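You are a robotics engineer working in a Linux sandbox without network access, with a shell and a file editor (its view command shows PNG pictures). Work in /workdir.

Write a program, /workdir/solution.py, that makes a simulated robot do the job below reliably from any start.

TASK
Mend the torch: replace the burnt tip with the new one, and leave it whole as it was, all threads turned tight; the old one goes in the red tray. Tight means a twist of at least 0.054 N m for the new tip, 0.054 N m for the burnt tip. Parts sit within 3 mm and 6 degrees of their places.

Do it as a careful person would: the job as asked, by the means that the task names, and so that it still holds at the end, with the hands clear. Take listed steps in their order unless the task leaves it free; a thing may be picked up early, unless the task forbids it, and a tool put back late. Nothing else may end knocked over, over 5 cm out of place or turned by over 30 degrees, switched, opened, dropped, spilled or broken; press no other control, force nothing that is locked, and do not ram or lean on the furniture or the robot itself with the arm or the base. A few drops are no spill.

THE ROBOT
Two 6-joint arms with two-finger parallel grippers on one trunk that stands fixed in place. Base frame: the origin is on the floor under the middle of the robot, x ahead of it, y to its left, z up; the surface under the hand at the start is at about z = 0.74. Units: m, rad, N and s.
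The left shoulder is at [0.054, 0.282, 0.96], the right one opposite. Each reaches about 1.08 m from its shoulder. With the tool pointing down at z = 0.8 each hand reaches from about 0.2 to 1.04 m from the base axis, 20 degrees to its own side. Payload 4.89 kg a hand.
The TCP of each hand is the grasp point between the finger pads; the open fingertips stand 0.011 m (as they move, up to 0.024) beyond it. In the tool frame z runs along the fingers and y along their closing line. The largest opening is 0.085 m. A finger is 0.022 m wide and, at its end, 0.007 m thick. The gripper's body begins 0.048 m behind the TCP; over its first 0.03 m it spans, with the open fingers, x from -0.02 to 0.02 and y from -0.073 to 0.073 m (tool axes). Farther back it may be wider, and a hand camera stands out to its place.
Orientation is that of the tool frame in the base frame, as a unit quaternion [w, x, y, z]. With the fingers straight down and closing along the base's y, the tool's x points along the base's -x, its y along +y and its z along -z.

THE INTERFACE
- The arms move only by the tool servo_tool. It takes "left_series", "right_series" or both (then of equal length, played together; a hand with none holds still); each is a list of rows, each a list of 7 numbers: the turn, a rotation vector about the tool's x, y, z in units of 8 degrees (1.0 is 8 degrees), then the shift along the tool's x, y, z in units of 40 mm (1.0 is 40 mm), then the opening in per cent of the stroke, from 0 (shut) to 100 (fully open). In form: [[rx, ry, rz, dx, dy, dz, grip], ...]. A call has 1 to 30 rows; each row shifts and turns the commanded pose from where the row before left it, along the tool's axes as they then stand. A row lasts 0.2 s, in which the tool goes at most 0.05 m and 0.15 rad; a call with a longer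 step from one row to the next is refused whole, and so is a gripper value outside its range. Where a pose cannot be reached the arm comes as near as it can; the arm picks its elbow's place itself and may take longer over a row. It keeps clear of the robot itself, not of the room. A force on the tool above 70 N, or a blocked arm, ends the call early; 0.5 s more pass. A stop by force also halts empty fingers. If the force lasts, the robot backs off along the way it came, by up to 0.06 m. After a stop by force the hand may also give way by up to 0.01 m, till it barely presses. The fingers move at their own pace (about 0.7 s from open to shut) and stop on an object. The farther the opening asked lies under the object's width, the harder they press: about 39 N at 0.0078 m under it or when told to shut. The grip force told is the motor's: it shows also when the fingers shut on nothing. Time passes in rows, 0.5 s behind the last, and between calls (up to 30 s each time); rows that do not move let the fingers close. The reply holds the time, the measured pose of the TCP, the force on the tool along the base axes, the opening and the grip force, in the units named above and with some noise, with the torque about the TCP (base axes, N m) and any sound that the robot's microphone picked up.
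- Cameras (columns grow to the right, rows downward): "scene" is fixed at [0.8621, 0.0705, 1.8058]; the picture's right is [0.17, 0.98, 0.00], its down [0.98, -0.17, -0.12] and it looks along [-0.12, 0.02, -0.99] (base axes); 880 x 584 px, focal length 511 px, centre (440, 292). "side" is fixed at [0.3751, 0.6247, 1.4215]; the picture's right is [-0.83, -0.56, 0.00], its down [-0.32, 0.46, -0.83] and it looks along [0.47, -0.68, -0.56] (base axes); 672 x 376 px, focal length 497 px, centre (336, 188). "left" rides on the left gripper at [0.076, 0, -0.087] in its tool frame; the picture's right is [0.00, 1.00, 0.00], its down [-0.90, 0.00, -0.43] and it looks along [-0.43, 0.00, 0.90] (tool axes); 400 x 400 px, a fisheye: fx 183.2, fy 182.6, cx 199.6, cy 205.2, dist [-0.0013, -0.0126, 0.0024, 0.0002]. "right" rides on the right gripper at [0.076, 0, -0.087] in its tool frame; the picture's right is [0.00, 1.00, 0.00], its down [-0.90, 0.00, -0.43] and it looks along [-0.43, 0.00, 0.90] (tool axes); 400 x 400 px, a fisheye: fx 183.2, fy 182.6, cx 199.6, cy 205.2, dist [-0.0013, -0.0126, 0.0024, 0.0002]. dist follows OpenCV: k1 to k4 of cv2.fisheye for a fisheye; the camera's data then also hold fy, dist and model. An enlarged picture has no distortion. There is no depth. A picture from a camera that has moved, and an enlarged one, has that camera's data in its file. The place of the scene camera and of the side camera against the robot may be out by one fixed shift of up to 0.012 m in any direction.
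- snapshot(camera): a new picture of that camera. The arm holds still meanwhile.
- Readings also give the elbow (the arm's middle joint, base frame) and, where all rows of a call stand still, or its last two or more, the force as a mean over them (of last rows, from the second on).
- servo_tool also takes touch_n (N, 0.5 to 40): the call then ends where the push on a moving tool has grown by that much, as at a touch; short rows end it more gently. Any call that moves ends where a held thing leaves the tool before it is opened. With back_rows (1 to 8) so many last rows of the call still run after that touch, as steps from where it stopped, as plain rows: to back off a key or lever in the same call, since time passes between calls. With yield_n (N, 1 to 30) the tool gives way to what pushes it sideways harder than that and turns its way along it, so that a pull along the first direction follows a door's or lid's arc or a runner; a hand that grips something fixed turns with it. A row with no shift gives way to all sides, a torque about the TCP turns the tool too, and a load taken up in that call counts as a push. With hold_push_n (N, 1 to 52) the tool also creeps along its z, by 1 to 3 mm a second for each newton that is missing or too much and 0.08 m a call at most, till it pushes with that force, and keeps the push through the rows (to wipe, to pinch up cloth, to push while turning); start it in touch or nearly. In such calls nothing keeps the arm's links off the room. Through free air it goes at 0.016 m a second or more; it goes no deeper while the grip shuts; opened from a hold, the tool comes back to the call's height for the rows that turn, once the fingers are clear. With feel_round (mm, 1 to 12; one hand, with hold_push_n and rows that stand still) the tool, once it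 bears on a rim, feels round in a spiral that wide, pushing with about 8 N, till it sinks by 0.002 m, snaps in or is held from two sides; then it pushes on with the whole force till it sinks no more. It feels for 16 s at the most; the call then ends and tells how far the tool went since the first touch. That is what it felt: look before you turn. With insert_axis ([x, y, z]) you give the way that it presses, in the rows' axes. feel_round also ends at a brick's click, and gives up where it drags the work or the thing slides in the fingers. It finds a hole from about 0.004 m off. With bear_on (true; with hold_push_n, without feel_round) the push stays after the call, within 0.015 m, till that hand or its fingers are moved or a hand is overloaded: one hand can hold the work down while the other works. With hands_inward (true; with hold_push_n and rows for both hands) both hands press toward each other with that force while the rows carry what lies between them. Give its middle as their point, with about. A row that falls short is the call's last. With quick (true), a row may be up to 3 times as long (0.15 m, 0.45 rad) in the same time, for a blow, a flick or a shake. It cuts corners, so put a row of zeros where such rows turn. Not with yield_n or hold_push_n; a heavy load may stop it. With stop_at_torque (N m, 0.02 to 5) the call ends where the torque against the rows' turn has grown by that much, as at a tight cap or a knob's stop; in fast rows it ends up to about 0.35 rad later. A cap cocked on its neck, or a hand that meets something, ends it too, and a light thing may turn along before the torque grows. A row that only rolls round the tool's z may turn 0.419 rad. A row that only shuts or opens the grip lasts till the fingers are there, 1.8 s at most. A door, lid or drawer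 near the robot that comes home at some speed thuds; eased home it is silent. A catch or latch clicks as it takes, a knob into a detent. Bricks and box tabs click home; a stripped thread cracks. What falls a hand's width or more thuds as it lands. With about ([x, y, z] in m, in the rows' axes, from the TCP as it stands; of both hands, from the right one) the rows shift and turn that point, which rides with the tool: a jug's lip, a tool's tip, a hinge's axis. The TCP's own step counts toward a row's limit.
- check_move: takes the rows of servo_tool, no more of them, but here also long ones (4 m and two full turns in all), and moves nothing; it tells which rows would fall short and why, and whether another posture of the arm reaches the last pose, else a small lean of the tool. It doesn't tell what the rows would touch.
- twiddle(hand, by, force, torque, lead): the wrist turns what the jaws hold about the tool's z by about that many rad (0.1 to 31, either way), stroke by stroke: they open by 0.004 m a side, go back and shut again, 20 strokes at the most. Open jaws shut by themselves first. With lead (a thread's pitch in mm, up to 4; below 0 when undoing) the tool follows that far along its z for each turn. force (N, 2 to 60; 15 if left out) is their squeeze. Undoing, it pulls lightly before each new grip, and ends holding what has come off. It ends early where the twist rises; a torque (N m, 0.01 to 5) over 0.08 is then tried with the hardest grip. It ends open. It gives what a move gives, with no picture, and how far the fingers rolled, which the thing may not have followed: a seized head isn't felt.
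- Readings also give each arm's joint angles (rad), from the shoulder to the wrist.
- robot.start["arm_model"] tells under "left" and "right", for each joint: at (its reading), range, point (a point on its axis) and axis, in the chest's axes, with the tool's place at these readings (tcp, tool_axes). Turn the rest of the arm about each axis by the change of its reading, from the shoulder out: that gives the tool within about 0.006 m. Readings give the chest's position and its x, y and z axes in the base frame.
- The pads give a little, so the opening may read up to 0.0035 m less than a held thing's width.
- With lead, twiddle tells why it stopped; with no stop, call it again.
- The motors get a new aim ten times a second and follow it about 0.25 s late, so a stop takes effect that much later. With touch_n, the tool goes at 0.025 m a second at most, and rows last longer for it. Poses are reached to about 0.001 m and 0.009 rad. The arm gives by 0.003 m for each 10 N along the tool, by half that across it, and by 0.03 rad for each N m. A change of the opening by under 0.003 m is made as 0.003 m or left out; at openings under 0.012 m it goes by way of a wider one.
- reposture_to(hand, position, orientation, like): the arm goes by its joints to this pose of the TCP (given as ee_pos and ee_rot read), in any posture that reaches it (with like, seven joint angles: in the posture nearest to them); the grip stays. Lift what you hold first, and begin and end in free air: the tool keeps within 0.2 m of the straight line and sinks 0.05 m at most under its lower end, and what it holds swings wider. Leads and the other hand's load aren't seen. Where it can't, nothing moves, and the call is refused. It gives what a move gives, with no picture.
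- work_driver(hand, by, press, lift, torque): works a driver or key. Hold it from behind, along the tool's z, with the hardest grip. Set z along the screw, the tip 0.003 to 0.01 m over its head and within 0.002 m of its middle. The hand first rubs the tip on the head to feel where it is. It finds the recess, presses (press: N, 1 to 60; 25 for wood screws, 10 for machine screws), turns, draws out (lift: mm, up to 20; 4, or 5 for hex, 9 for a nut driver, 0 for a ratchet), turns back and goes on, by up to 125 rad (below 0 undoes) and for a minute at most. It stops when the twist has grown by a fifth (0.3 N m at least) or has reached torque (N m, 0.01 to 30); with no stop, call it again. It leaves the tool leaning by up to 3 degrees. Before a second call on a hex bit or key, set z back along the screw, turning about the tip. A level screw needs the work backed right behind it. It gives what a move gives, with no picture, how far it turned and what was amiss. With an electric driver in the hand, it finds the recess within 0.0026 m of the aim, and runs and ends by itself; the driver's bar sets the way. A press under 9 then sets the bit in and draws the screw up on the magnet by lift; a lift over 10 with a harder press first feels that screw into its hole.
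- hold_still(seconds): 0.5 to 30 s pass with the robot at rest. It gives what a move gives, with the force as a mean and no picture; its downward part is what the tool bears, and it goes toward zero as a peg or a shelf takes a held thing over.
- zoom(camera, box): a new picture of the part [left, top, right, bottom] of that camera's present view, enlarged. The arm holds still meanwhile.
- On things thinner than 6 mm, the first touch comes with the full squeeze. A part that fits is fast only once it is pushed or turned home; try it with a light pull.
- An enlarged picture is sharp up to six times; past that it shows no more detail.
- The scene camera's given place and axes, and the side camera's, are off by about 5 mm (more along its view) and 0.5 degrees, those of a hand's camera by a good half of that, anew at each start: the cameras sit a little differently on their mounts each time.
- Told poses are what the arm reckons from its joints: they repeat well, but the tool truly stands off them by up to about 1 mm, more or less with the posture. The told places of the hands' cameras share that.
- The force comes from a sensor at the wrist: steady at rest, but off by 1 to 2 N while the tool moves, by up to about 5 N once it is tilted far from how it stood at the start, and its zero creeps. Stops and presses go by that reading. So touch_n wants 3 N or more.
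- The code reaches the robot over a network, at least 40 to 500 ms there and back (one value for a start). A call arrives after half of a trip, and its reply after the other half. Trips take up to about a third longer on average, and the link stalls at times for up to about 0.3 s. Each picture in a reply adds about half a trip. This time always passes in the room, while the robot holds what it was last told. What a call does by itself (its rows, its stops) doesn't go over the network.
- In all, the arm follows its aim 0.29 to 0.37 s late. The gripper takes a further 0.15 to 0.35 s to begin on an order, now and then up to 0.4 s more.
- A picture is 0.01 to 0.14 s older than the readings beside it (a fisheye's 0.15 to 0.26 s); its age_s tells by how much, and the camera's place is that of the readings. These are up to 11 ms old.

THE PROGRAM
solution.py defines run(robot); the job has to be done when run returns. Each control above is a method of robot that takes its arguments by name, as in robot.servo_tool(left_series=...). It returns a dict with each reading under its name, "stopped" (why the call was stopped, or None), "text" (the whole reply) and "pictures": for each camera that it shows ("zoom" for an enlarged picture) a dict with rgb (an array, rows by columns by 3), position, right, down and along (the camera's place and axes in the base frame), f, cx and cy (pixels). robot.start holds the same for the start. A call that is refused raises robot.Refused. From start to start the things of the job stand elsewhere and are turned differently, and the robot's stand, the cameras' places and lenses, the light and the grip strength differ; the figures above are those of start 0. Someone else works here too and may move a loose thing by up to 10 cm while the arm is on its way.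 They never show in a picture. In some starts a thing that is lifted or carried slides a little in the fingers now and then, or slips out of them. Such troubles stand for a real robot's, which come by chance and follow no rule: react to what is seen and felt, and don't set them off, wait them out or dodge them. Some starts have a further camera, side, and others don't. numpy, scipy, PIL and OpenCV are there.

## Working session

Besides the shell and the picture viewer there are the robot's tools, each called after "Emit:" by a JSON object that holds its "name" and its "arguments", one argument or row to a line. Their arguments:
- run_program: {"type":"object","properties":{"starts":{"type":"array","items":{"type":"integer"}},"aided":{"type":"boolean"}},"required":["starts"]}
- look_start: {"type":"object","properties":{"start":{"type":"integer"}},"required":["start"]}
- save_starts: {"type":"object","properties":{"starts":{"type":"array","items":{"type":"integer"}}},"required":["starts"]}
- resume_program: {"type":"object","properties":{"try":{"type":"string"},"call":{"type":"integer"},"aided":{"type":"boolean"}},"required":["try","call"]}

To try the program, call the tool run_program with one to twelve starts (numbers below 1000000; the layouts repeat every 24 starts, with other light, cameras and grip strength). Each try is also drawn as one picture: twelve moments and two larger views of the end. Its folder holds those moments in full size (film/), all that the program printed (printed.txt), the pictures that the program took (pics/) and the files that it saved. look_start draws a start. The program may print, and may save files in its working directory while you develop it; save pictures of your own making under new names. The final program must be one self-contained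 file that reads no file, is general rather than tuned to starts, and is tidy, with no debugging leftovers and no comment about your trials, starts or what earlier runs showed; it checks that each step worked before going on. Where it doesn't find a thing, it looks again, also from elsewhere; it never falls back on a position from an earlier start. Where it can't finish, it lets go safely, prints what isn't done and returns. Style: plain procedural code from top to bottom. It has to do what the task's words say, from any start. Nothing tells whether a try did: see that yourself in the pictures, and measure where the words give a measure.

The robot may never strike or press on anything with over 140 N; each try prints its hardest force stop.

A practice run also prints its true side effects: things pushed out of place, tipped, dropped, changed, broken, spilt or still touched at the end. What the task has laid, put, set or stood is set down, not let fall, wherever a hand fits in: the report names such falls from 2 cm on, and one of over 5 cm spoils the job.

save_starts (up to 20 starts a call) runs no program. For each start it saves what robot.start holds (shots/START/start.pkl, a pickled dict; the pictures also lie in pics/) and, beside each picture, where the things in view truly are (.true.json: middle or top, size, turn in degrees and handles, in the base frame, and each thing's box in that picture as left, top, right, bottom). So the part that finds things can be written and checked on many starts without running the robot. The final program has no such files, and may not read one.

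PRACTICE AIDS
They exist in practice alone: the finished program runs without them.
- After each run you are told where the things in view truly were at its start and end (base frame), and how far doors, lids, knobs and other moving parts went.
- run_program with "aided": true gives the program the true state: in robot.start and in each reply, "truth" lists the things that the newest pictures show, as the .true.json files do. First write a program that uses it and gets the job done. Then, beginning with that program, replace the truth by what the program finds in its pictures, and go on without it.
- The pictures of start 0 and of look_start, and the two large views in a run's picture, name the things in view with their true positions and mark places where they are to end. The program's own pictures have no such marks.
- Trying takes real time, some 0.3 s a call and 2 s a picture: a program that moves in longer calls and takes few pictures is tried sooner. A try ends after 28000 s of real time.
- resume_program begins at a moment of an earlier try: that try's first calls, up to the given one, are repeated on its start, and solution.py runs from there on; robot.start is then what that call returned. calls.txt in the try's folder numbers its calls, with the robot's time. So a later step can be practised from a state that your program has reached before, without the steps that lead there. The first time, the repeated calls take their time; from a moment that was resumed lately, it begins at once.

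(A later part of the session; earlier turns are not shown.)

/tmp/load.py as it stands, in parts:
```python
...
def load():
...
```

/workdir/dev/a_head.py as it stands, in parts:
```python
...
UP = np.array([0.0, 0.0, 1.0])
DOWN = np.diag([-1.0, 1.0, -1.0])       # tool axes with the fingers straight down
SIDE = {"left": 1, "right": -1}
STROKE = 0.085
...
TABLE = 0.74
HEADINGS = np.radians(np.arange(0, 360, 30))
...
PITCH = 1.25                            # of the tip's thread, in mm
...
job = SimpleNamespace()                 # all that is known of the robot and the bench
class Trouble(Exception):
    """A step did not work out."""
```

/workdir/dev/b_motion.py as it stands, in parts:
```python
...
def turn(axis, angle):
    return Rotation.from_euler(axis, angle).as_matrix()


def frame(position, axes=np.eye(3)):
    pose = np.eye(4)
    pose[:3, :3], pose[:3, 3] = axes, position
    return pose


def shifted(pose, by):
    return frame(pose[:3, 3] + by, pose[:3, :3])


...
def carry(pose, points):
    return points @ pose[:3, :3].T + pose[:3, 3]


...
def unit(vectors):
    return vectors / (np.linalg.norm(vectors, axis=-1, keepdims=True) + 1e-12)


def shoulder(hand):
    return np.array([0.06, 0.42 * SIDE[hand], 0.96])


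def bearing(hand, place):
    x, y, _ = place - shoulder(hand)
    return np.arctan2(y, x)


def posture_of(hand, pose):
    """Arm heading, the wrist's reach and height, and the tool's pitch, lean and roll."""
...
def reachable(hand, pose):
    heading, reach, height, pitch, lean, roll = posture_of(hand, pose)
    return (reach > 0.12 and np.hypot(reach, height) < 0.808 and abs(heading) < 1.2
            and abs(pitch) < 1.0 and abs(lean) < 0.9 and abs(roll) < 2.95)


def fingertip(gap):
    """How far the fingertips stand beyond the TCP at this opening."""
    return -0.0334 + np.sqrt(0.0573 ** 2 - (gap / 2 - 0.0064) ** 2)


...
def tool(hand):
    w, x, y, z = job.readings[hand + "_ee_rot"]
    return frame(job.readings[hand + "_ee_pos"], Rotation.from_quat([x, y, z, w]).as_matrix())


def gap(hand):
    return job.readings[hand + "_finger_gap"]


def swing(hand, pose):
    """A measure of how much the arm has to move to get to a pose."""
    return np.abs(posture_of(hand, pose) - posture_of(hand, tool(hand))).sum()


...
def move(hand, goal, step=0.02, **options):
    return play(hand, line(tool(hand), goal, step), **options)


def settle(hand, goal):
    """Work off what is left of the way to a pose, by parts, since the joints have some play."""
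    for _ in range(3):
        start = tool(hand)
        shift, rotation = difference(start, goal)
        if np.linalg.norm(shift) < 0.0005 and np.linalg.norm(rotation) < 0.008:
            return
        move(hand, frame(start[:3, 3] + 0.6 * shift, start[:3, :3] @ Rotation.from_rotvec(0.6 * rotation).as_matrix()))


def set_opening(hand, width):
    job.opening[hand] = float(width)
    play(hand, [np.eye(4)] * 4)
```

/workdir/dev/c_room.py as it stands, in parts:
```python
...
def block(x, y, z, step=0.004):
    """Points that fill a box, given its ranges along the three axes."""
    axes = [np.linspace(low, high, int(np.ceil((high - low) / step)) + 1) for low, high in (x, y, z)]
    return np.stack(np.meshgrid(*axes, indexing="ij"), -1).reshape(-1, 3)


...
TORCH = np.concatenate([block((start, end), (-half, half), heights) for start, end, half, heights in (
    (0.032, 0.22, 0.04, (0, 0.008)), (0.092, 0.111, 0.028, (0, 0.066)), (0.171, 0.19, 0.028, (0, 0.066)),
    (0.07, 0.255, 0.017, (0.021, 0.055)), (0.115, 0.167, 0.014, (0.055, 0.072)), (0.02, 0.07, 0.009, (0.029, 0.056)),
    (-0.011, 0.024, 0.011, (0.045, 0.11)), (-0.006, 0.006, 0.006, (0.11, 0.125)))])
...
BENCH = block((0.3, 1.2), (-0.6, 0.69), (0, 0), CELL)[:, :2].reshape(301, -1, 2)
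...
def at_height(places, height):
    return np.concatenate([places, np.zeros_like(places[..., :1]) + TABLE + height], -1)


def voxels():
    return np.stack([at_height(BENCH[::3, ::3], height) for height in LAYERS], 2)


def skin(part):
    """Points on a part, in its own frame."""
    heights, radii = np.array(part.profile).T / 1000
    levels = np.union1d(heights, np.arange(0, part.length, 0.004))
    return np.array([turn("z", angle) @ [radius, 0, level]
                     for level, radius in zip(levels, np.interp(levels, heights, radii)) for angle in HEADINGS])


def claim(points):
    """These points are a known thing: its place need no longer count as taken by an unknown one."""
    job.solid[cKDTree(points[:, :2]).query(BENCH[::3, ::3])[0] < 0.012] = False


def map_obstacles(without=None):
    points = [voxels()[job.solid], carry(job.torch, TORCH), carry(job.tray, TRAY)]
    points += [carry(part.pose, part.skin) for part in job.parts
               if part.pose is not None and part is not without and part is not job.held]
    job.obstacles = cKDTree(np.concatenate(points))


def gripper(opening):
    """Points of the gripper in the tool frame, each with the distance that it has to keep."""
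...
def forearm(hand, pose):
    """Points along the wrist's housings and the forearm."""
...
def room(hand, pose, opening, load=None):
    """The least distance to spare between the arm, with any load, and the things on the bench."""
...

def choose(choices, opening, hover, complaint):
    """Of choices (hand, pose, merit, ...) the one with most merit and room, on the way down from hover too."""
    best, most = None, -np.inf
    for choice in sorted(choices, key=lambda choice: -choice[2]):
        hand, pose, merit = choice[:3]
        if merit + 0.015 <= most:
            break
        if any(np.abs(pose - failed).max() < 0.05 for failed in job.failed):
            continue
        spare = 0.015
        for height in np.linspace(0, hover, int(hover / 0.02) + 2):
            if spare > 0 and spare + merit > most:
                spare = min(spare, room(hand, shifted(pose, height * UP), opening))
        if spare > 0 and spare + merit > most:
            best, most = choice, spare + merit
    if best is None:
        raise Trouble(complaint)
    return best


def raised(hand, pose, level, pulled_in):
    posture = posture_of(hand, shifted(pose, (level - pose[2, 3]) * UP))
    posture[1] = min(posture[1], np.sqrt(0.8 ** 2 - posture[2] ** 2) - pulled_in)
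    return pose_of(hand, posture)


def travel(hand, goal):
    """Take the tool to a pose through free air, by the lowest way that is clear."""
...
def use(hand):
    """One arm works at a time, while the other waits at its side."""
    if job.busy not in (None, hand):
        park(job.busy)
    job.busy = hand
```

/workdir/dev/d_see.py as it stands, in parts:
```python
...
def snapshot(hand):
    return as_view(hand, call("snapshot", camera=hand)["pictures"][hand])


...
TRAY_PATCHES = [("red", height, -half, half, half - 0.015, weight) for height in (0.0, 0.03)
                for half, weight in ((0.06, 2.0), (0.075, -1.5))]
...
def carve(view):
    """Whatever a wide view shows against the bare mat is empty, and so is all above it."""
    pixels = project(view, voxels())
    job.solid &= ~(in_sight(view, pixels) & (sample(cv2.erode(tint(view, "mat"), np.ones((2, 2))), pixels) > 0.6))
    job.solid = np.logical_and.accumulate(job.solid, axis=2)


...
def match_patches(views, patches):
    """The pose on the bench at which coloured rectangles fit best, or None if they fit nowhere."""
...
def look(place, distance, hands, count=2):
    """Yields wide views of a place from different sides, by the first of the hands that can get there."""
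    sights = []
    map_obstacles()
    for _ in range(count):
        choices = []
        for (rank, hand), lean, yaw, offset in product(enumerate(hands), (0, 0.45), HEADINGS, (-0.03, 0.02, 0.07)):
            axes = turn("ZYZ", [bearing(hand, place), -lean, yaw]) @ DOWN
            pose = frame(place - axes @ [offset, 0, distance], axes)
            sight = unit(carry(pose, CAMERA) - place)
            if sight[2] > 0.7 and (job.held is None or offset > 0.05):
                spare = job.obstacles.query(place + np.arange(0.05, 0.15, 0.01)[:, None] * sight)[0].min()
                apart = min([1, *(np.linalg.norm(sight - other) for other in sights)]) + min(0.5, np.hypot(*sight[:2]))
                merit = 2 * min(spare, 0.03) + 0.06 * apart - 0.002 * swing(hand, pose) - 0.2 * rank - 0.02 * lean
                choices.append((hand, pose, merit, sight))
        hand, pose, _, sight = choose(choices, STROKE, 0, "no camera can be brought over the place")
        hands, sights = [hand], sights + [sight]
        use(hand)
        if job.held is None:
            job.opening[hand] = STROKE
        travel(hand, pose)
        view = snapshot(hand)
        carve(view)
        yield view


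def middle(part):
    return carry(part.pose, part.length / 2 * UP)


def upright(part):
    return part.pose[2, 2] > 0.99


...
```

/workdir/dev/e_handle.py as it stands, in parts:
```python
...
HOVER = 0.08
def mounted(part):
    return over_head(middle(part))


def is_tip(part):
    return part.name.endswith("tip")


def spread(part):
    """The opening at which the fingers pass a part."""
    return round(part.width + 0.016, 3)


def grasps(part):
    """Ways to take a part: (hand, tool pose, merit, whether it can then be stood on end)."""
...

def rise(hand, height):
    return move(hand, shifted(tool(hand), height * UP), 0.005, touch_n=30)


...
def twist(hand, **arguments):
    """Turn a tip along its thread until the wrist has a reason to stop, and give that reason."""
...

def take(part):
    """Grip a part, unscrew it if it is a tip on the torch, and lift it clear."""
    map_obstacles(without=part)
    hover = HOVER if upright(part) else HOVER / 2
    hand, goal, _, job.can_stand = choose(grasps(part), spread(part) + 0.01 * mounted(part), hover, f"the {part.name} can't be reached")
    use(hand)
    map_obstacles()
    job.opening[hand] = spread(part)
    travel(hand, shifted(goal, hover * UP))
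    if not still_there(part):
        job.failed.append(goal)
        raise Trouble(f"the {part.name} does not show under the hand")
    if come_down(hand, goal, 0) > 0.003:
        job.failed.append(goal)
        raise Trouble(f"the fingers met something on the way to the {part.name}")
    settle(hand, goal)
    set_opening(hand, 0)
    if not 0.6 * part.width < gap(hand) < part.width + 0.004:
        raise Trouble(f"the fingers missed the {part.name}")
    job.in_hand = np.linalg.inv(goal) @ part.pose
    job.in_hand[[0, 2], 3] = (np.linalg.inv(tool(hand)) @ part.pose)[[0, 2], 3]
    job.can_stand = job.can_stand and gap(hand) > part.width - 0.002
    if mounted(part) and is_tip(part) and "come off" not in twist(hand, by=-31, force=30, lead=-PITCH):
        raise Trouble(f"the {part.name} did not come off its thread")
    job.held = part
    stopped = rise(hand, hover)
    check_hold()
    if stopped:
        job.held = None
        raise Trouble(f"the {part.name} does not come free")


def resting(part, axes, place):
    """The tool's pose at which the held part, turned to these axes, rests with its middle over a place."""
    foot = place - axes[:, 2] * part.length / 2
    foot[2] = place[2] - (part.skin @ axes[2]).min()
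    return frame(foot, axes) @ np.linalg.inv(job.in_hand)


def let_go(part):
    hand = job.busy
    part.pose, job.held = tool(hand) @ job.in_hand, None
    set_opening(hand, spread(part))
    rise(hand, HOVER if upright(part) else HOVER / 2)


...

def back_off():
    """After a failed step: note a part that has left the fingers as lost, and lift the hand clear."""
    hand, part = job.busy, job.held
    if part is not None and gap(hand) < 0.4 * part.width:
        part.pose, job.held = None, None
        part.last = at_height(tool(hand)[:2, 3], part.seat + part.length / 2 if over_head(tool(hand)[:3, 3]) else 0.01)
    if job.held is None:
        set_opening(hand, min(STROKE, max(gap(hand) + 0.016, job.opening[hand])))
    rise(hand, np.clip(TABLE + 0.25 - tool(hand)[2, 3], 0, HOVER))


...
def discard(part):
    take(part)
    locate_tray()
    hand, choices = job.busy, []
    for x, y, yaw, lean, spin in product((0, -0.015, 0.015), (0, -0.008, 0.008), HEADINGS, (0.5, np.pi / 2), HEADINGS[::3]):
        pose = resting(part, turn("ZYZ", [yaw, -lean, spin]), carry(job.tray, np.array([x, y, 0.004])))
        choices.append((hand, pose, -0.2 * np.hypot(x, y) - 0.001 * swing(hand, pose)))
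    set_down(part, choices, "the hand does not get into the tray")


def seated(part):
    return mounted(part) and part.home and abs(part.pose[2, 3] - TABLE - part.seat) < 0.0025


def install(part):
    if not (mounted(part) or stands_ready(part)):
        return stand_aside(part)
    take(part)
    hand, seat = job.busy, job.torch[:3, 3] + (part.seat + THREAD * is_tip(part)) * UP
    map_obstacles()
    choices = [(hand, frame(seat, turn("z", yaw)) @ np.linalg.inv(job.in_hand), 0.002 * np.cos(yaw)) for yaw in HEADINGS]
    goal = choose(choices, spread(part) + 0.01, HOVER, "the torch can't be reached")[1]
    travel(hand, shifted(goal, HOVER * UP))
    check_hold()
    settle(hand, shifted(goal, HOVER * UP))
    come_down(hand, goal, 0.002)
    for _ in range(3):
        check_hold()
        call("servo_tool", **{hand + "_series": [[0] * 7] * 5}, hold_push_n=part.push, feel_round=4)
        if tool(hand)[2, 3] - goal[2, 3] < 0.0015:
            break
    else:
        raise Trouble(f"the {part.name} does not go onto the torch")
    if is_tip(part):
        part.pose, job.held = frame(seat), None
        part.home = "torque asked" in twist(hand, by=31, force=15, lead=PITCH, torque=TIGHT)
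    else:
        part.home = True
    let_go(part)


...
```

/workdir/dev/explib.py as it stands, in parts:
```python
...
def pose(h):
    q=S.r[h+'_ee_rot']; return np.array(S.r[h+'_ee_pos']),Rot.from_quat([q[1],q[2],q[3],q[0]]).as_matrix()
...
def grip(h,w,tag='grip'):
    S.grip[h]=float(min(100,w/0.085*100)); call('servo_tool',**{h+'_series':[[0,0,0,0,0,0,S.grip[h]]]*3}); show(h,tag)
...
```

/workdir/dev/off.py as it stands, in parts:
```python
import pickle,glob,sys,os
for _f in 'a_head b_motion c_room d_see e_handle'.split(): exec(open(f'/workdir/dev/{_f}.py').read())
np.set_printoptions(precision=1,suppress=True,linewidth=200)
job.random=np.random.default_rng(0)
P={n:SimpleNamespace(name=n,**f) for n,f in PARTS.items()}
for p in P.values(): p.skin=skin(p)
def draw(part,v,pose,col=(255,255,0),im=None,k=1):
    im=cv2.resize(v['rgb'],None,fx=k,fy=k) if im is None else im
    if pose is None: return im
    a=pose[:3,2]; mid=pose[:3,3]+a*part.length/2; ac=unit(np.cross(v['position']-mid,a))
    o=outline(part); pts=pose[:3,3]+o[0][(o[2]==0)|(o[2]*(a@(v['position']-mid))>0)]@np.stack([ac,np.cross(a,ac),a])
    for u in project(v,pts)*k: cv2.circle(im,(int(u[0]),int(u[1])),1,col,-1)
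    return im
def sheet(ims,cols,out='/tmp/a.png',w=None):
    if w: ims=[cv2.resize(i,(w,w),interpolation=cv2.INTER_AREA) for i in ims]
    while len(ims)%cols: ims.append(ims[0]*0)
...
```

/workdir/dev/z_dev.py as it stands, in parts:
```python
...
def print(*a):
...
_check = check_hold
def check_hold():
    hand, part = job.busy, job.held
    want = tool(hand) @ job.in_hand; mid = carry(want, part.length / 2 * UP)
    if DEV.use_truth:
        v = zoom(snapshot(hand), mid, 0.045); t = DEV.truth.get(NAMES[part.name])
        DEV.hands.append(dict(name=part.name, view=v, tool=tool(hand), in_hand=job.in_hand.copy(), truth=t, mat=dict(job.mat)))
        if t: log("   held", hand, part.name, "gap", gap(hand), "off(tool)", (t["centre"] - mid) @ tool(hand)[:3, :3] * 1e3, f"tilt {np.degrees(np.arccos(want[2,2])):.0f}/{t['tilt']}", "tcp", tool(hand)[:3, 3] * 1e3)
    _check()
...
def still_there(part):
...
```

View /tmp/a.png

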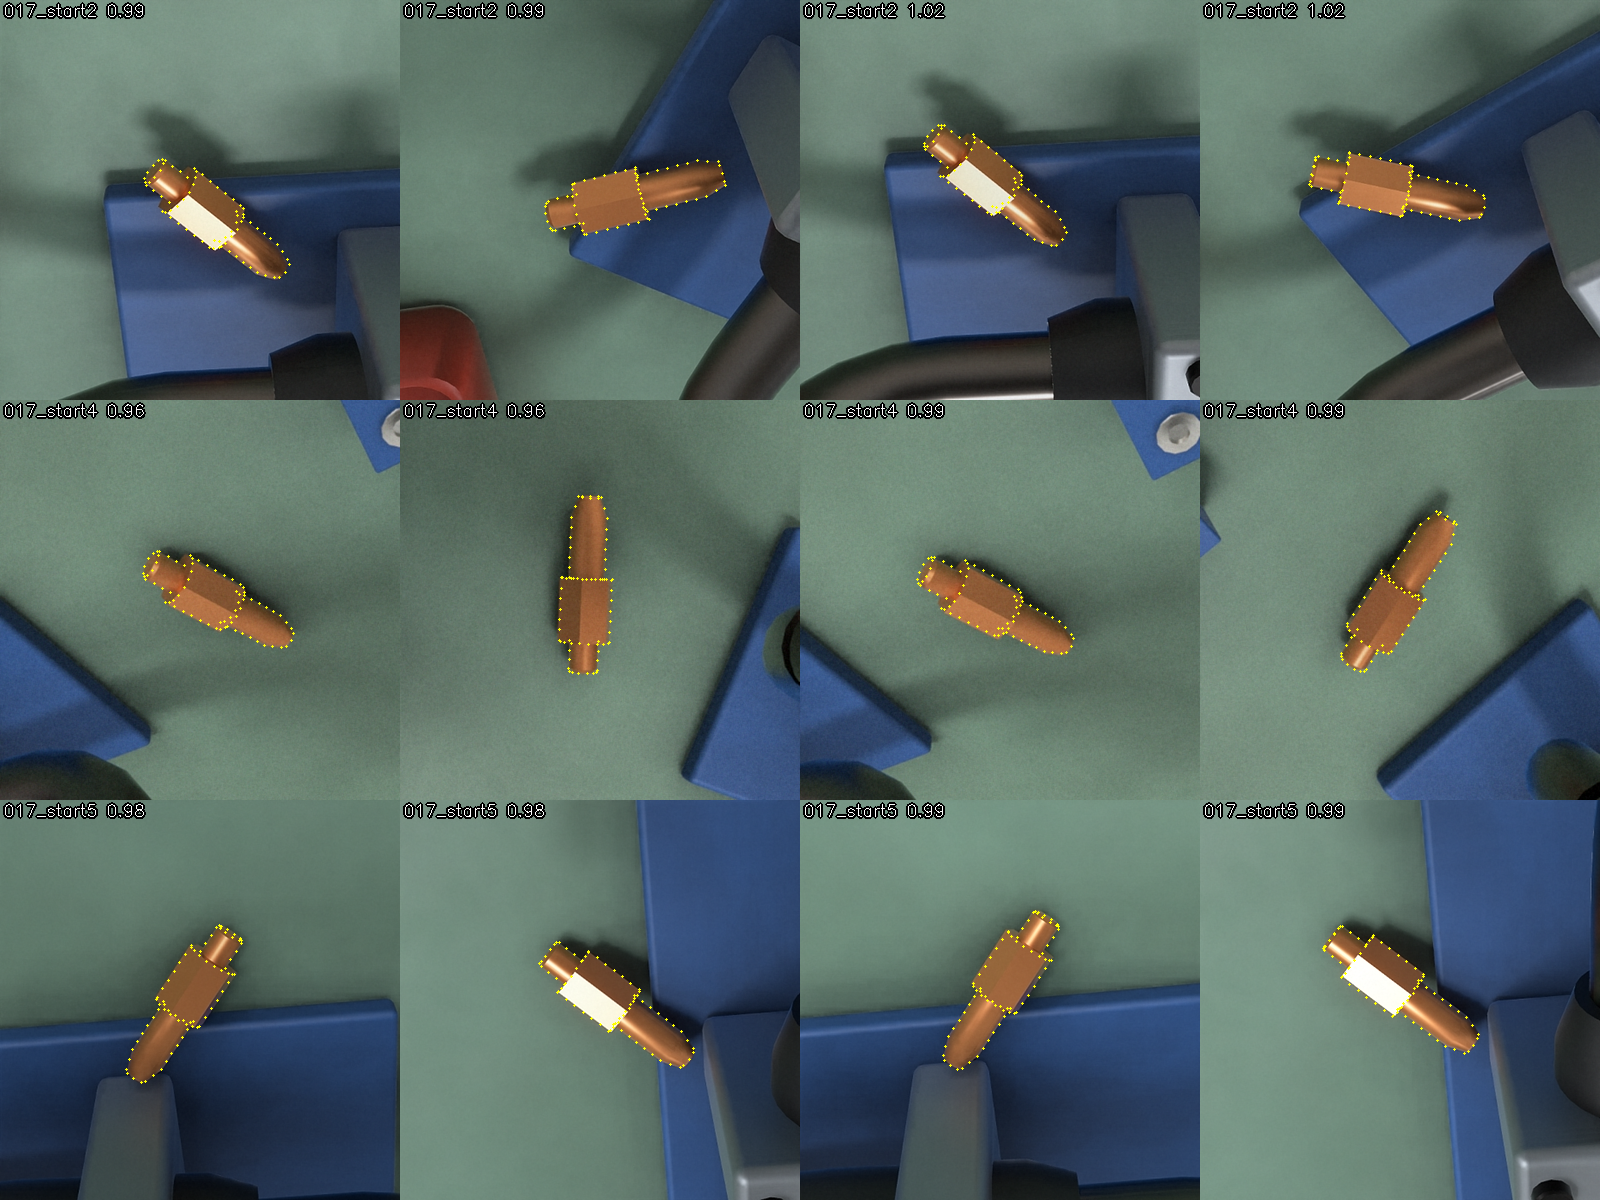

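```bash
cd /workdir; cat > dev/scene.py <<'E'
exec(open('/workdir/dev/off.py').read())
def quat(R):
    x,y,z,w=Rotation.from_matrix(R).as_quat(); return [w,x,y,z]
def set_tool(hand,pose):
    job.readings[hand+'_ee_pos']=pose[:3,3].tolist(); job.readings[hand+'_ee_rot']=quat(pose[:3,:3]); job.readings[hand+'_finger_gap']=.085
def base(torch,tray):
    job.readings={}; job.opening=dict.fromkeys(SIDE,STROKE); job.busy=job.held=None; job.failed=[]; job.grippers={}
    for h in SIDE: set_tool(h,frame([.5,.3*SIDE[h],1.05],DOWN))
    job.torch,job.tray=torch,tray; job.parts=list(P.values())
    job.hands=sorted(SIDE,key=lambda hand: np.linalg.norm(job.torch[:3,3]-shoulder(hand)))
    for p in job.parts: p.pose=frame(job.torch[:3,3]+p.seat*UP); p.home=False
def scene(run):
    D=pickle.load(open(f'/workdir/runs/{run}/dev.pkl','rb')); S=D['surveys'][0]; job.mat=S['mat']
    base(D['fits'][0]['torch'],match_patches(S['views'],TRAY_PATCHES))
    job.solid=np.ones(voxels().shape[:3],bool)
    for v in S['views']: carve(v)
    job.front = np.percentile(BENCH[::3, ::3, 0][~job.solid[:, :, 0]], 1)
    job.solid[BENCH[::3, ::3, 0] < job.front] = False
    claim(np.r_[carry(job.torch, TORCH), carry(job.tray, block((-0.06, 0.06), (-0.045, 0.045), (0, 0)))])
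    tip=P['new tip']; tip.pose=D['fits'][0]['pose']; claim(carry(tip.pose,tip.skin))
    return D
def why(hand,pose,opening):
    if not reachable(hand,pose): return 'unreach',np.round(posture_of(hand,pose),2)
    shape, arm = gripper(opening), forearm(hand, pose)
    points, margins = np.r_[carry(pose, shape[:, :3]), arm], np.r_[shape[:, 3], np.full(len(arm), 0.065)]
    if (points[:, 2] - margins).min() < TABLE - 0.001: return 'table',((points[:, 2] - margins).min()-TABLE)*1e3
    d,i=job.obstacles.query(points); k=np.argmin(d-margins)
    return round((d-margins)[k]*1e3,1),(shape[k,:3]*1e3 if k<len(shape) else 'arm'),carry(np.linalg.inv(job.torch),job.obstacles.data[i[k]])*1e3
E
cat > /tmp/g1.py <<'E'
exec(open('/workdir/dev/scene.py').read())
for r in sys.argv[1:]:
    scene(r); tip=P['new tip']; map_obstacles(tip); print(r,'tip in torch frame',carry(np.linalg.inv(job.torch),middle(tip))*1e3,job.torch[:3,:3].T@tip.pose[:3,2])
    G=grasps(tip); R=[min(room(g[0],shifted(g[1],h*UP),spread(tip)) for h in(0,.02,.04)) for g in G]
    for i in np.argsort(R)[::-1][:8]:
        g=G[i]; print(g[0],round(R[i]*1e3,1),'slant',round(np.degrees(np.arcsin(-g[1][:3,2]@tip.pose[:3,2]))),why(g[0],g[1],spread(tip)))
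E
python /tmp/g1.py 017_start2 017_start4 017_start5
```

```text
017_start2 tip in torch frame [59.7 35.7 13.9] [ 0.7 -0.7  0. ]
left -2.5 slant 20 (np.float64(-2.5), array([-18. , -14. , -26.4]), array([73.9,  1.9, 55. ]))
right -2.5 slant 20 (np.float64(-2.5), array([-18. , -14. , -26.4]), array([73.9,  1.9, 55. ]))
right -2.5 slant 20 (np.float64(-2.5), array([ 18. ,  14. , -26.4]), array([73.9,  1.9, 55. ]))
left -2.5 slant 20 (np.float64(-2.5), array([ 18. ,  14. , -26.4]), array([73.9,  1.9, 55. ]))
left -3.2 slant 20 (np.float64(-3.2), array([ 18. , -29.5, -37.2]), array([107.2,  28. ,  66. ]))
left -3.2 slant 20 (np.float64(-3.2), array([-18. ,  29.5, -37.2]), array([107.2,  28. ,  66. ]))
right -3.2 slant 20 (np.float64(-3.2), array([-18. ,  29.5, -37.2]), array([107.2,  28. ,  66. ]))
right -3.2 slant 20 (np.float64(-3.2), array([ 18. , -29.5, -37.2]), array([107.2,  28. ,  66. ]))
017_start4 tip in torch frame [-21.6  -2.    6.5] [-0.4  0.9  0. ]
left -1.3 slant 50 (np.float64(10.2), array([ 99., -14., -85.]), array([ -6.3,  10.9, 155. ]))
left -1.8 slant 45 (np.float64(-1.7), array([ 99., -14., -85.]), array([ -6.3,  10.9, 155. ]))
left -1.8 slant 45 (np.float64(6.6), array([-18. ,  14. , -15.6]), array([-11. ,  11. ,  48.8]))
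left -1.8 slant 50 (np.float64(9.4), array([ 11. , -14. ,   0.9]), array([-11.,  11.,  45.]))
left -2.0 slant 45 (np.float64(-1.4), array([ 99., -14., -85.]), array([ -5.9,  10.3, 159. ]))
left -2.0 slant 45 (np.float64(6.5), array([-18. ,  14. , -15.6]), array([-11. ,  11. ,  52.6]))
left -2.1 slant 50 (np.float64(-1.6), array([ 18. , -14. , -15.6]), array([-11. ,  11. ,  52.6]))
left -2.2 slant 50 (np.float64(-1.9), array([ 18. , -14. , -15.6]), array([-11. ,  11. ,  48.8]))
017_start5 tip in torch frame [ 84.5 -48.9  10. ] [0.6 0.7 0.3]
right -0.2 slant -20 (np.float64(-0.2), array([ -5.5, -14. ,  23.4]), array([ 76., -36.,   8.]))
left -0.2 slant -20 (np.float64(-0.2), array([ -5.5, -14. ,  23.4]), array([ 76., -36.,   8.]))
left -0.2 slant -20 (np.float64(-0.2), array([ 5.5, 14. , 23.4]), array([ 76., -36.,   8.]))
right -0.2 slant -20 (np.float64(-0.2), array([ 5.5, 14. , 23.4]), array([ 76., -36.,   8.]))
right -0.3 slant -20 (np.float64(-0.3), array([ 5.5, 21. , 23.4]), array([ 68., -36.,   8.]))
left -0.3 slant -20 (np.float64(-0.3), array([ 5.5, 21. , 23.4]), array([ 68., -36.,   8.]))
left -0.3 slant -20 (np.float64(-0.3), array([ -5.5, -21. ,  23.4]), array([ 68., -36.,   8.]))
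right -0.3 slant -20 (np.float64(-0.3), array([ -5.5, -21. ,  23.4]), array([ 68., -36.,   8.]))
```

```bash
cd /workdir; cat > dev/lay.py <<'E'
import json,glob,numpy as np,os
def layouts():
    L={}
    for d in sorted(glob.glob('/workdir/shots/*'),key=lambda d:int(os.path.basename(d))):
        T={}
        for f in glob.glob(d+'/pics/*.true.json'):
            J=json.load(open(f)); J=J if isinstance(J,list) else J.get('things',J)
            for t in J:
                if 'centre' in t: T.setdefault(t['name'],{})[tuple(t['centre'])]=t
        L[int(os.path.basename(d))]={k:list(v.values()) for k,v in T.items()}
    return L
if __name__=='__main__':
    for s,T in layouts().items():
        if 'new tip' not in T or 'torch shroud' not in T: print(s,list(T)); continue
        h=np.array(T['torch shroud'][0]['centre']); t=T['new tip'][0]; r=T['red tray'][0]
        print(s,h[:2],'tip',np.round((t['centre']-h)[:2]*1e3),t['centre'][2],t['yaw'],t['tilt'],'tray',np.round((r['centre']-h)[:2]*1e3),r['yaw'])
E
python dev/lay.py
```

```text
Traceback (most recent call last):
  File "/workdir/dev/lay.py", line 15, in <module>
    h=np.array(T['torch shroud'][0]['centre']); t=T['new tip'][0]; r=T['red tray'][0]
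                                                                     ~^^^^^^^^^^^^
KeyError: 'red tray'
```

```bash
cd /workdir; ls shots shots/0 shots/0/pics; head -c 900 shots/0/pics/*scene.true.json
```

```text
shots:
0
1
10
11
12
13
14
15
16
17
18
19
2
20
21
22
23
24
25
26
27
28
29
3
30
31
32
33
34
35
36
37
38
39
4
5
6
7
8
9

shots/0:
pics
start.pkl

shots/0/pics:
000_left.json
000_left.png
000_left.true.json
000_right.json
000_right.png
000_right.true.json
000_scene.json
000_scene.png
000_scene.true.json
000_side.json
000_side.png
000_side.true.json
{"time_s": 0.0, "things": [{"name": "gas diffuser", "centre": [0.785, 0.02, 0.87], "size": [0.02, 0.02, 0.034], "yaw": -90.0, "tilt": 0, "foot_top_z": [0.853, 0.887], "box": [405, 311, 415, 321]}, {"name": "new tip", "centre": [0.817, 0.053, 0.746], "size": [0.012, 0.014, 0.044], "yaw": -54.0, "tilt": 90, "foot_top_z": [0.74, 0.752], "box": [425, 325, 442, 342]}, {"name": "torch shroud", "centre": [0.785, 0.02, 0.87], "size": [0.027, 0.027, 0.069], "yaw": -90.0, "tilt": 0, "foot_top_z": [0.835, 0.904], "box": [403, 309, 420, 326]}, {"name": "red tray", "top": [0.809, 0.172, 0.744], "size": [0.114, 0.084], "yaw": 93.0}]}
```

```bash
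cd /workdir; sed -i "s/                if 'centre' in t: T.setdefault/                if 'top' in t: t['centre']=t['top']\n                if 'centre' in t: T.setdefault/" dev/lay.py; python dev/lay.py
```

```text
0 [0.785 0.02 ] tip [32. 33.] 0.746 -54.0 90 tray [ 24. 152.] 93.0
1 [ 0.785 -0.03 ] tip [-107.  131.] 0.746 5.0 90 tray [69. 56.] -99.0
2 [ 0.685 -0.03 ] tip [ 36. -60.] 0.754 -162.0 90 tray [78. 71.] -144.0
3 [0.835 0.02 ] tip [-161.   38.] 0.746 -110.0 90 tray [52. 89.] -5.0
4 [0.585 0.07 ] tip [-2. 21.] 0.746 22.0 90 tray [-115.  144.] 91.0
5 [0.785 0.02 ] tip [-49. -85.] 0.75 140.0 75 tray [ 28. 138.] 92.0
6 [0.835 0.07 ] tip [ 40. -90.] 0.754 -10.0 90 tray [ 60. 120.] -90.0
7 [0.785 0.02 ] tip [-186.   33.] 0.746 9.0 90 tray [85. 51.] 160.0
8 [0.835 0.07 ] tip [-143.   11.] 0.746 79.0 90 tray [73. 70.] 146.0
9 [0.835 0.12 ] tip [55. 11.] 0.746 -95.0 90 tray [ 60. 120.] -90.0
10 [ 0.835 -0.03 ] tip [-132.   74.] 0.746 -1.0 90 tray [ 60. 120.] -90.0
11 [ 0.835 -0.03 ] tip [-76. -40.] 0.746 94.0 90 tray [ 60. 120.] -90.0
12 [0.785 0.02 ] tip [ 23. 151.] 0.746 -116.0 90 tray [75. 46.] -101.0
13 [0.735 0.02 ] tip [ 99. -17.] 0.746 5.0 90 tray [ 60. 120.] -90.0
14 [0.785 0.02 ] tip [-87.  21.] 0.746 -50.0 90 tray [ 60. 120.] -90.0
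15 [0.835 0.07 ] tip [-113.  -46.] 0.746 -148.0 90 tray [ 60. 120.] -90.0
16 [0.535 0.02 ] tip [49. 28.] 0.746 34.0 90 tray [-132.  120.] -100.0
17 [0.835 0.12 ] tip [-91. 208.] 0.746 9.0 90 tray [-110.   56.] -73.0
18 [0.785 0.07 ] tip [-111.   23.] 0.746 178.0 90 tray [29. 77.] 82.0
19 [0.785 0.12 ] tip [-170.  143.] 0.746 -105.0 90 tray [ 39. 115.] -105.0
20 [ 0.785 -0.08 ] tip [-142.  -38.] 0.746 -46.0 90 tray [67. 94.] 75.0
21 [ 0.785 -0.08 ] tip [ 10. 173.] 0.746 35.0 90 tray [78. 56.] 87.0
22 [0.835 0.02 ] tip [-175.  -18.] 0.746 -48.0 90 tray [35. 72.] -93.0
23 [ 0.735 -0.03 ] tip [-91.  23.] 0.746 176.0 90 tray [71. 86.] 50.0
24 [0.785 0.02 ] tip [32. 33.] 0.746 -54.0 90 tray [ 24. 152.] 93.0
25 [ 0.785 -0.03 ] tip [-107.  131.] 0.746 5.0 90 tray [69. 56.] -99.0
26 [ 0.685 -0.03 ] tip [ 36. -60.] 0.754 -162.0 90 tray [78. 71.] -144.0
27 [0.835 0.02 ] tip [-161.   38.] 0.746 -110.0 90 tray [52. 89.] -5.0
28 [0.585 0.07 ] tip [-2. 21.] 0.746 22.0 90 tray [-115.  144.] 91.0
29 [0.785 0.02 ] tip [-49. -85.] 0.75 140.0 75 tray [ 28. 138.] 93.0
30 [0.835 0.07 ] tip [ 40. -90.] 0.754 -10.0 90 tray [ 60. 120.] -90.0
31 [0.785 0.02 ] tip [-186.   33.] 0.746 9.0 90 tray [85. 51.] 161.0
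32 [0.835 0.07 ] tip [-143.   11.] 0.746 79.0 90 tray [73. 70.] 146.0
33 [0.835 0.12 ] tip [55. 11.] 0.746 -95.0 90 tray [ 60. 120.] -90.0
34 [ 0.835 -0.03 ] tip [-132.   75.] 0.746 -1.0 90 tray [ 60. 120.] -90.0
35 [ 0.835 -0.03 ] tip [-76. -40.] 0.746 94.0 90 tray [ 60. 120.] -90.0
36 [0.785 0.02 ] tip [ 23. 151.] 0.746 -116.0 90 tray [75. 46.] -101.0
37 [0.735 0.02 ] tip [ 99. -17.] 0.746 5.0 90 tray [ 60. 120.] -90.0
38 [0.785 0.02 ] tip [-87.  21.] 0.746 -50.0 90 tray [ 60. 120.] -90.0
39 [0.835 0.07 ] tip [-113.  -46.] 0.746 -148.0 90 tray [ 60. 120.] -90.0
```

```bash
cd /workdir; cat > dev/ed.py <<'E'
def sub(f,a,b,n=1):
    s=open(f).read(); assert a in s,(f,a); open(f,'w').write(s.replace(a,b) if n==0 else s.replace(a,b,n))
def cut(f,a,b,new):
    s=open(f).read(); i=s.index(a); j=s.index(b,i) if b else len(s); open(f,'w').write(s[:i]+new+s[j:])
A,B,C,D,E,Z=['/workdir/dev/'+n+'.py' for n in 'a_head b_motion c_room d_see e_handle z_dev'.split()]
E
mkdir -p dev/bak017; cp dev/[a-e]_*.py dev/z_dev.py dev/bak017/
python - <<'E'
exec(open('/workdir/dev/ed.py').read())
cut(C,'def choose(','def raised(','''def option(hand, pose, merit, opening, away=0 * UP, **more):
    """A pose to work at with some opening, come at from the side given by away."""
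    return SimpleNamespace(hand=hand, pose=pose, merit=merit, opening=opening, away=away, **more)


def choose(options, complaint):
    """The option with most merit and most room, on the way to it too. Those that have failed before come last."""
    for each in options:
        each.merit -= 0.02 * sum(np.abs(each.pose - failed).max() < 0.05 for failed in job.failed)
    best, most = None, -np.inf
    for each in sorted(options, key=lambda each: -each.merit):
        spare, distance = 0.015, np.linalg.norm(each.away)
        if each.merit + spare <= most:
            break
        for offset in [*np.linspace(0, each.away, int(distance / 0.012) + 1), *(each.away + np.outer((1, 2, 3), UP * distance / 2))]:
            if spare > 0 and spare + each.merit > most:
                spare = min(spare, room(each.hand, shifted(each.pose, offset), each.opening))
        if spare > 0 and spare + each.merit > most:
            best, most = each, spare + each.merit
    if best is None:
        raise Trouble(complaint)
    job.chosen = best
    return best


''')
sub(C,"        job.failed.append(goal)\n","",0)
sub(D,'''                choices.append((hand, pose, merit, sight))
        hand, pose, _, sight = choose(choices, STROKE, 0, "no camera can be brought over the place")
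        hands, sights = [hand], sights + [sight]
        use(hand)
        if job.held is None:
            job.opening[hand] = STROKE
        travel(hand, pose)
        view = snapshot(hand)
''','''                options.append(option(hand, pose, merit, STROKE, sight=sight))
        best = choose(options, "no camera can be brought over the place")
        hands, sights = [best.hand], sights + [best.sight]
        use(best.hand)
        if job.held is None:
            job.opening[best.hand] = STROKE
        travel(best.hand, best.pose)
        view = snapshot(best.hand)
''')
sub(D,"        choices = []\n","        options = []\n")
cut(E,'def spread(part)','def rise(','''def lying_holds(part):
    """Tool poses in a lying part's frame, whose x points up: (pose, merit, span, can the part then be stood on end)."""
    station = max(0.0205, part.length / 2 - 0.002)
    for slant, flip, depth in product((0.87, 0.78, 0.6, 0.35, 0, -0.35, -0.6, -0.87), (0, np.pi), (0.37, 0.25)):
        axes = turn("y", -np.pi / 2 - slant)
        corner = -0.011 * np.sign(slant) * axes[:, 0] - depth * part.width * np.eye(3)[0]
        for along, roll in product((0, -0.006, -0.015, 0.013), (0, -0.17, 0.17)):
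            hold = frame(corner + (station + along) * UP - fingertip(part.width) * axes[:, 2], axes @ turn("z", flip))
            stands = slant > 0.7 and along == roll == 0 and abs(part.pose[2, 2]) < 0.01
            merit = 0.012 * stands - 0.3 * abs(along) - 0.02 * abs(roll) - 0.003 * (depth < 0.3)
            yield frame(0, turn("z", roll)) @ hold, merit, part.width, stands
        pinch = frame(corner - fingertip(part.length) * axes[:, 2], axes @ turn("z", flip))
        yield frame(part.length / 2 * UP, turn("x", np.pi / 2)) @ pinch, -0.012 - 0.003 * (depth < 0.3), part.length, False


def grasps(part):
    """All the ways to take a part."""
    if upright(part):
        holds = [(frame(part.hold * UP, turn("z", yaw) @ DOWN), 0, part.width, True) for yaw in HEADINGS]
    else:
        holds = list(lying_holds(part))
    options = []
    for (rank, hand), (hold, merit, span, stands) in product(enumerate(job.hands[:1] if mounted(part) else job.hands), holds):
        pose = part.pose @ hold
        merit -= 0.006 * rank + 0.0005 * swing(hand, pose)
        for cost, slack, away in ((0, 0.016, UP), (0.003, 0.016, -pose[:3, 2]), (0.005, 0.008, UP), (0.008, 0.008, -pose[:3, 2])):
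            options.append(option(hand, pose, merit - cost, min(STROKE, round(span + slack, 3)),
                                  away * (HOVER if upright(part) else 0.05), span=span, stands=stands))
    return options


def come_in(goal, beyond):
    """Bring the tool to a chosen pose, and a little beyond, feeling its way. Tells how far short of the pose it stopped."""
    way = unit(goal.away)
    near = shifted(goal.pose, 0.008 * way)
    if not move(goal.hand, near, 0.005, touch_n=5):
        settle(goal.hand, near)
        move(goal.hand, shifted(goal.pose, -beyond * way), 0.001, touch_n=4)
    return (tool(goal.hand) - goal.pose)[:3, 3] @ way


''')
cut(E,'def rise(','def check_hold','''def withdraw(by):
    return move(job.busy, shifted(tool(job.busy), by), 0.005, touch_n=30)


''')
cut(E,'def take(part)','def resting(','''def take(part):
    """Grip a part, unscrew it if it is a tip on the torch, and lift it clear."""
    map_obstacles(without=part)
    job.grip = grip = choose(grasps(part), f"the {part.name} can't be reached")
    hand = grip.hand
    use(hand)
    map_obstacles()
    job.opening[hand] = grip.opening
    travel(hand, shifted(grip.pose, grip.away))
    if not still_there(part):
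        raise Trouble(f"the {part.name} does not show under the hand")
    if come_in(grip, 0) > 0.003:
        raise Trouble(f"the fingers met something on the way to the {part.name}")
    settle(hand, grip.pose)
    set_opening(hand, 0)
    if not 0.55 * grip.span < gap(hand) < grip.span + 0.004:
        raise Trouble(f"the fingers missed the {part.name}")
    job.in_hand = np.linalg.inv(grip.pose) @ part.pose
    job.in_hand[[0, 2], 3] = (np.linalg.inv(tool(hand)) @ part.pose)[[0, 2], 3]
    grip.stands = grip.stands and gap(hand) > part.width - 0.002
    if mounted(part) and is_tip(part) and "come off" not in twist(hand, by=-31, force=30, lead=-PITCH):
        raise Trouble(f"the {part.name} did not come off its thread")
    job.held = part
    stopped = withdraw(grip.away)
    check_hold()
    if stopped:
        job.held = None
        raise Trouble(f"the {part.name} does not come free")


''')
cut(E,'def let_go(part)','def back_off','''def release(pose, merit, height=HOVER / 2):
    """The option to let go of the held part at a pose, coming down from a height."""
    return option(job.busy, pose, merit, min(STROKE, round(job.grip.span + 0.016, 3)), height * UP)


def let_go(part, goal):
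    part.pose, job.held = tool(goal.hand) @ job.in_hand, None
    set_opening(goal.hand, goal.opening)
    withdraw(goal.away * (1 + (upright(part) and not mounted(part))))


def set_down(part, options, complaint):
    """Carry the held part to the best of these poses, lower it until it bears, and let go."""
    map_obstacles()
    goal = choose(options, complaint)
    travel(goal.hand, shifted(goal.pose, goal.away))
    check_hold()
    if come_in(goal, 0.005) > 0.012:
        raise Trouble(f"the {part.name} met something on its way down")
    check_hold()
    let_go(part, goal)


def put_aside(part):
    """Stand the held part on open bench; if it can't stand from this hold, lay it so that the next hold serves."""
    map_obstacles()
    hand, here = job.busy, tool(job.busy)[:3, 3]
    spots = at_height(BENCH[::10, ::10].reshape(-1, 2), 0)
    spots = spots[spots[:, 0] > job.front + 0.12]
    spare = job.obstacles.query(spots)[0]
    merits = 0.5 * np.minimum(spare, 0.1) - 0.05 * sum(np.linalg.norm(spots - place, axis=1) for place in (here, job.torch[:3, 3]))
    options = []
    for index in [index for index in np.argsort(-merits) if spare[index] > 0.04
                  and reachable(job.hands[0], frame(spots[index] + 0.2 * UP, DOWN))][:60]:
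        spot, merit = spots[index], merits[index]
        if job.grip.stands:
            poses = [resting(part, turn("z", yaw), spot) for yaw in HEADINGS]
            options += [release(pose, merit - 0.001 * swing(hand, pose)) for pose in poses]
        for yaw in bearing(job.hands[0], spot) + np.pi + np.array([0, -0.5, 0.5, -1, 1]):
            slanted = turn("ZYZ", [yaw, 0.8, 0]) @ DOWN
            if room(job.hands[0], frame(spot + 0.03 * UP, slanted), 0.04) > 0.01:
                options.append(release(resting(part, turn("ZY", [yaw + np.pi, -np.pi / 2]), spot), merit - 1))
    set_down(part, options, f"there is no room to put the {part.name} down")


''')
sub(E,"    rise(hand, np.clip(TABLE + 0.25 - tool(hand)[2, 3], 0, HOVER))","    withdraw(job.chosen.away)")
cut(E,'    hand, choices = job.busy, []\n    for x, y, yaw, lean','def seated','''    options = []
    for x, y, yaw, lean, spin in product((0, -0.015, 0.015), (0, -0.008, 0.008), HEADINGS, (0.5, np.pi / 2), HEADINGS[::3]):
        pose = resting(part, turn("ZYZ", [yaw, -lean, spin]), carry(job.tray, np.array([x, y, 0.004])))
        options.append(release(pose, -0.2 * np.hypot(x, y) - 0.001 * swing(job.busy, pose)))
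    set_down(part, options, "the hand does not get into the tray")


''')
cut(E,'    choices = [(hand, frame(seat','    for _ in range(3):\n        check_hold()','''    goal = choose([release(frame(seat, turn("z", yaw)) @ np.linalg.inv(job.in_hand), 0.002 * np.cos(yaw), HOVER) for yaw in HEADINGS],
                  "the torch can't be reached")
    travel(hand, shifted(goal.pose, goal.away))
    check_hold()
    settle(hand, shifted(goal.pose, goal.away))
    come_in(goal, 0.002)
''')
sub(E,"- goal[2, 3] < 0.0015","- goal.pose[2, 3] < 0.0015")
sub(E,"        part.home = True\n    let_go(part)","        part.home = True\n    let_go(part, goal)")
sub(E,'''    hand, part = job.busy, job.held
    if part is not None and gap''','''    hand, part = job.busy, job.held
    job.failed.append(job.chosen.pose)
    if part is not None and gap''')
E
cat > /tmp/g2.py <<'E'
exec(open('/workdir/dev/scene.py').read())
import time
def desc(g,tip):
    h=np.linalg.inv(tip.pose)@g.pose
    return f"{g.hand} merit {g.merit*1e3:.1f} span {g.span} open {g.opening} away {g.away*1e3} stands {g.stands} room {room(g.hand,g.pose,g.opening)*1e3:.1f} z {h[:3,2]*100}"
if __name__=='__main__':
  for r in sys.argv[1:]:
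    scene(r); tip=P['new tip']; map_obstacles(tip); t=time.time()
    try: print(r,desc(choose(grasps(tip),'no'),tip),round(time.time()-t,1))
    except Trouble: print(r,'none')
E
python /tmp/g2.py 017_start2 017_start4 017_start5 017_start10
cat > /tmp/g3.py <<'E'
exec(open('/tmp/g2.py').read().split("if __name__")[0])
rng=np.random.default_rng(int(sys.argv[1])); tip=P['new tip']; n=0; T=cKDTree(TORCH[TORCH[:,2]>.01]); import collections; C=collections.Counter()
while n<int(sys.argv[2]):
    torch=frame([rng.choice([.585,.685,.785,.835]),rng.choice([-.08,.02,.12]),TABLE],turn('z',-np.pi/2))
    base(torch,frame(torch[:3,3]+[.06,.12,0],turn('z',np.pi/2))); job.solid=np.zeros(voxels().shape[:3],bool)
    x,y,yaw=rng.uniform(-.03,.2),rng.choice([-1,1])*rng.uniform(.034,.06),rng.uniform(-np.pi,np.pi)
    if x<.015: y*=rng.uniform(0,1)
    ax=turn('ZY',[yaw+np.pi,-np.pi/2]); pose=frame(np.array([x,y,.0065])-ax[:,2]*.022,ax); s=carry(pose,tip.skin)
    if ((s[:,0]>.032)&(abs(s[:,1])<.04)).any():
        h=carry(pose,.018*UP)
        if not(h[0]>.032 and abs(h[1])<.04):
            hx=s[abs(tip.skin[:,2]-.016)<.009]
            if ((hx[:,0]>.032)&(abs(hx[:,1])<.04)).any(): continue
            d=np.sign(np.abs(carry(pose,0*UP)[1])-np.abs(carry(pose,.044*UP)[1])); ax=turn('ZY',[yaw+np.pi,d*.26-np.pi/2]); pose=frame(np.array([x,y,.01])-ax[:,2]*.022,ax)
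        else: pose[2,3]+=.008
    if T.query(carry(pose,tip.skin))[0].min()<.0025: continue
    n+=1; tip.pose=torch@pose; map_obstacles(tip)
    try: g=choose(grasps(tip),'no'); C[(g.span,g.opening,g.away[2]>.049,g.stands)]+=1
    except Trouble: print('none',torch[:2,3]*1e3,round(x*1e3),round(y*1e3),round(np.degrees(yaw)),pose[2,2:].round(3)); C['none']+=1
print(C)
E
python /tmp/g3.py 0 80 & python /tmp/g3.py 1 80; wait
```

```text
017_start2 none
017_start4 left merit -9.2 span 0.012 open 0.028 away [32.7 12.9 35.5] stands False room 6.6 z [-71.1  -0.  -70.3] 2.7
017_start5 left merit -1.2 span 0.012 open 0.028 away [ 0.  0. 50.] stands False room 0.1 z [-82.5   0.   56.5] 3.8
017_start10 right merit -0.8 span 0.012 open 0.028 away [ 0.  0. 50.] stands False room 30.0 z [-100.   -0.    0.] 0.2
none [785. -80.] 74 -37 -35 [0. 0.]
none [835. -80.] 191 53 15 [0. 0.]
none [585. 120.] 14 4 -111 [0. 0.]
none [835. -80.] 20 55 167 [0. 0.]
none [785. -80.] 26 54 -104 [0. 0.]
none [835. 120.] -16 12 -45 [0. 0.]
none [835. -80.] 11 12 -178 [0.3 0. ]
none [835. 120.] 85 36 -4 [0. 0.]
none [785. -80.] 1 42 -74 [0. 0.]
none [835.  20.] 30 56 38 [0. 0.]
none [835. 120.] 113 37 -12 [0. 0.]
none [835. 120.] 50 36 -120 [0. 0.]
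none [835. 120.] 161 39 46 [0. 0.]
none [835. 120.] 88 39 -5 [0. 0.]
none [835. -80.] 9 -9 -67 [0. 0.]
none [785. 120.] 53 36 -47 [0. 0.]
Counter({(0.012, 0.028, np.True_, False): 29, 'none': 16, (0.044, 0.06, np.True_, False): 15, (0.012, 0.028, np.False_, np.True_): 5, (0.012, 0.028, np.False_, False): 5, (0.012, 0.02, np.True_, False): 4, (0.012, 0.028, np.True_, np.True_): 3, (0.012, 0.02, np.False_, np.True_): 1, (0.012, 0.02, np.False_, False): 1, (0.044, 0.06, np.False_, False): 1})
none [785. 120.] 158 56 -168 [0. 0.]
none [585. 120.] 10 17 15 [-0.3  0. ]
none [835.  20.] 128 38 80 [0. 0.]
none [835. 120.] 23 45 -109 [0. 0.]
none [835. 120.] 182 48 -21 [0.3 0. ]
none [685. -80.] 58 -47 172 [0.3 0. ]
none [585.  20.] -29 19 32 [0. 0.]
none [785. -80.] 196 56 -27 [0. 0.]
none [785.  20.] -21 43 25 [0. 0.]
none [835. -80.] 143 -45 32 [0.3 0. ]
none [785. -80.] 8 12 20 [0. 0.]
none [585. -80.] 145 37 45 [0. 0.]
none [585. -80.] 163 47 -9 [0.3 0. ]
none [835.  20.] 14 29 98 [0. 0.]
none [835.  20.] 12 6 27 [-0.3  0. ]
Counter({(0.012, 0.028, np.True_, False): 37, 'none': 15, (0.044, 0.06, np.True_, False): 10, (0.044, 0.06, np.False_, False): 5, (0.012, 0.028, np.True_, np.True_): 4, (0.012, 0.028, np.False_, False): 4, (0.012, 0.02, np.False_, False): 2, (0.012, 0.028, np.False_, np.True_): 2, (0.012, 0.02, np.True_, False): 1})
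```

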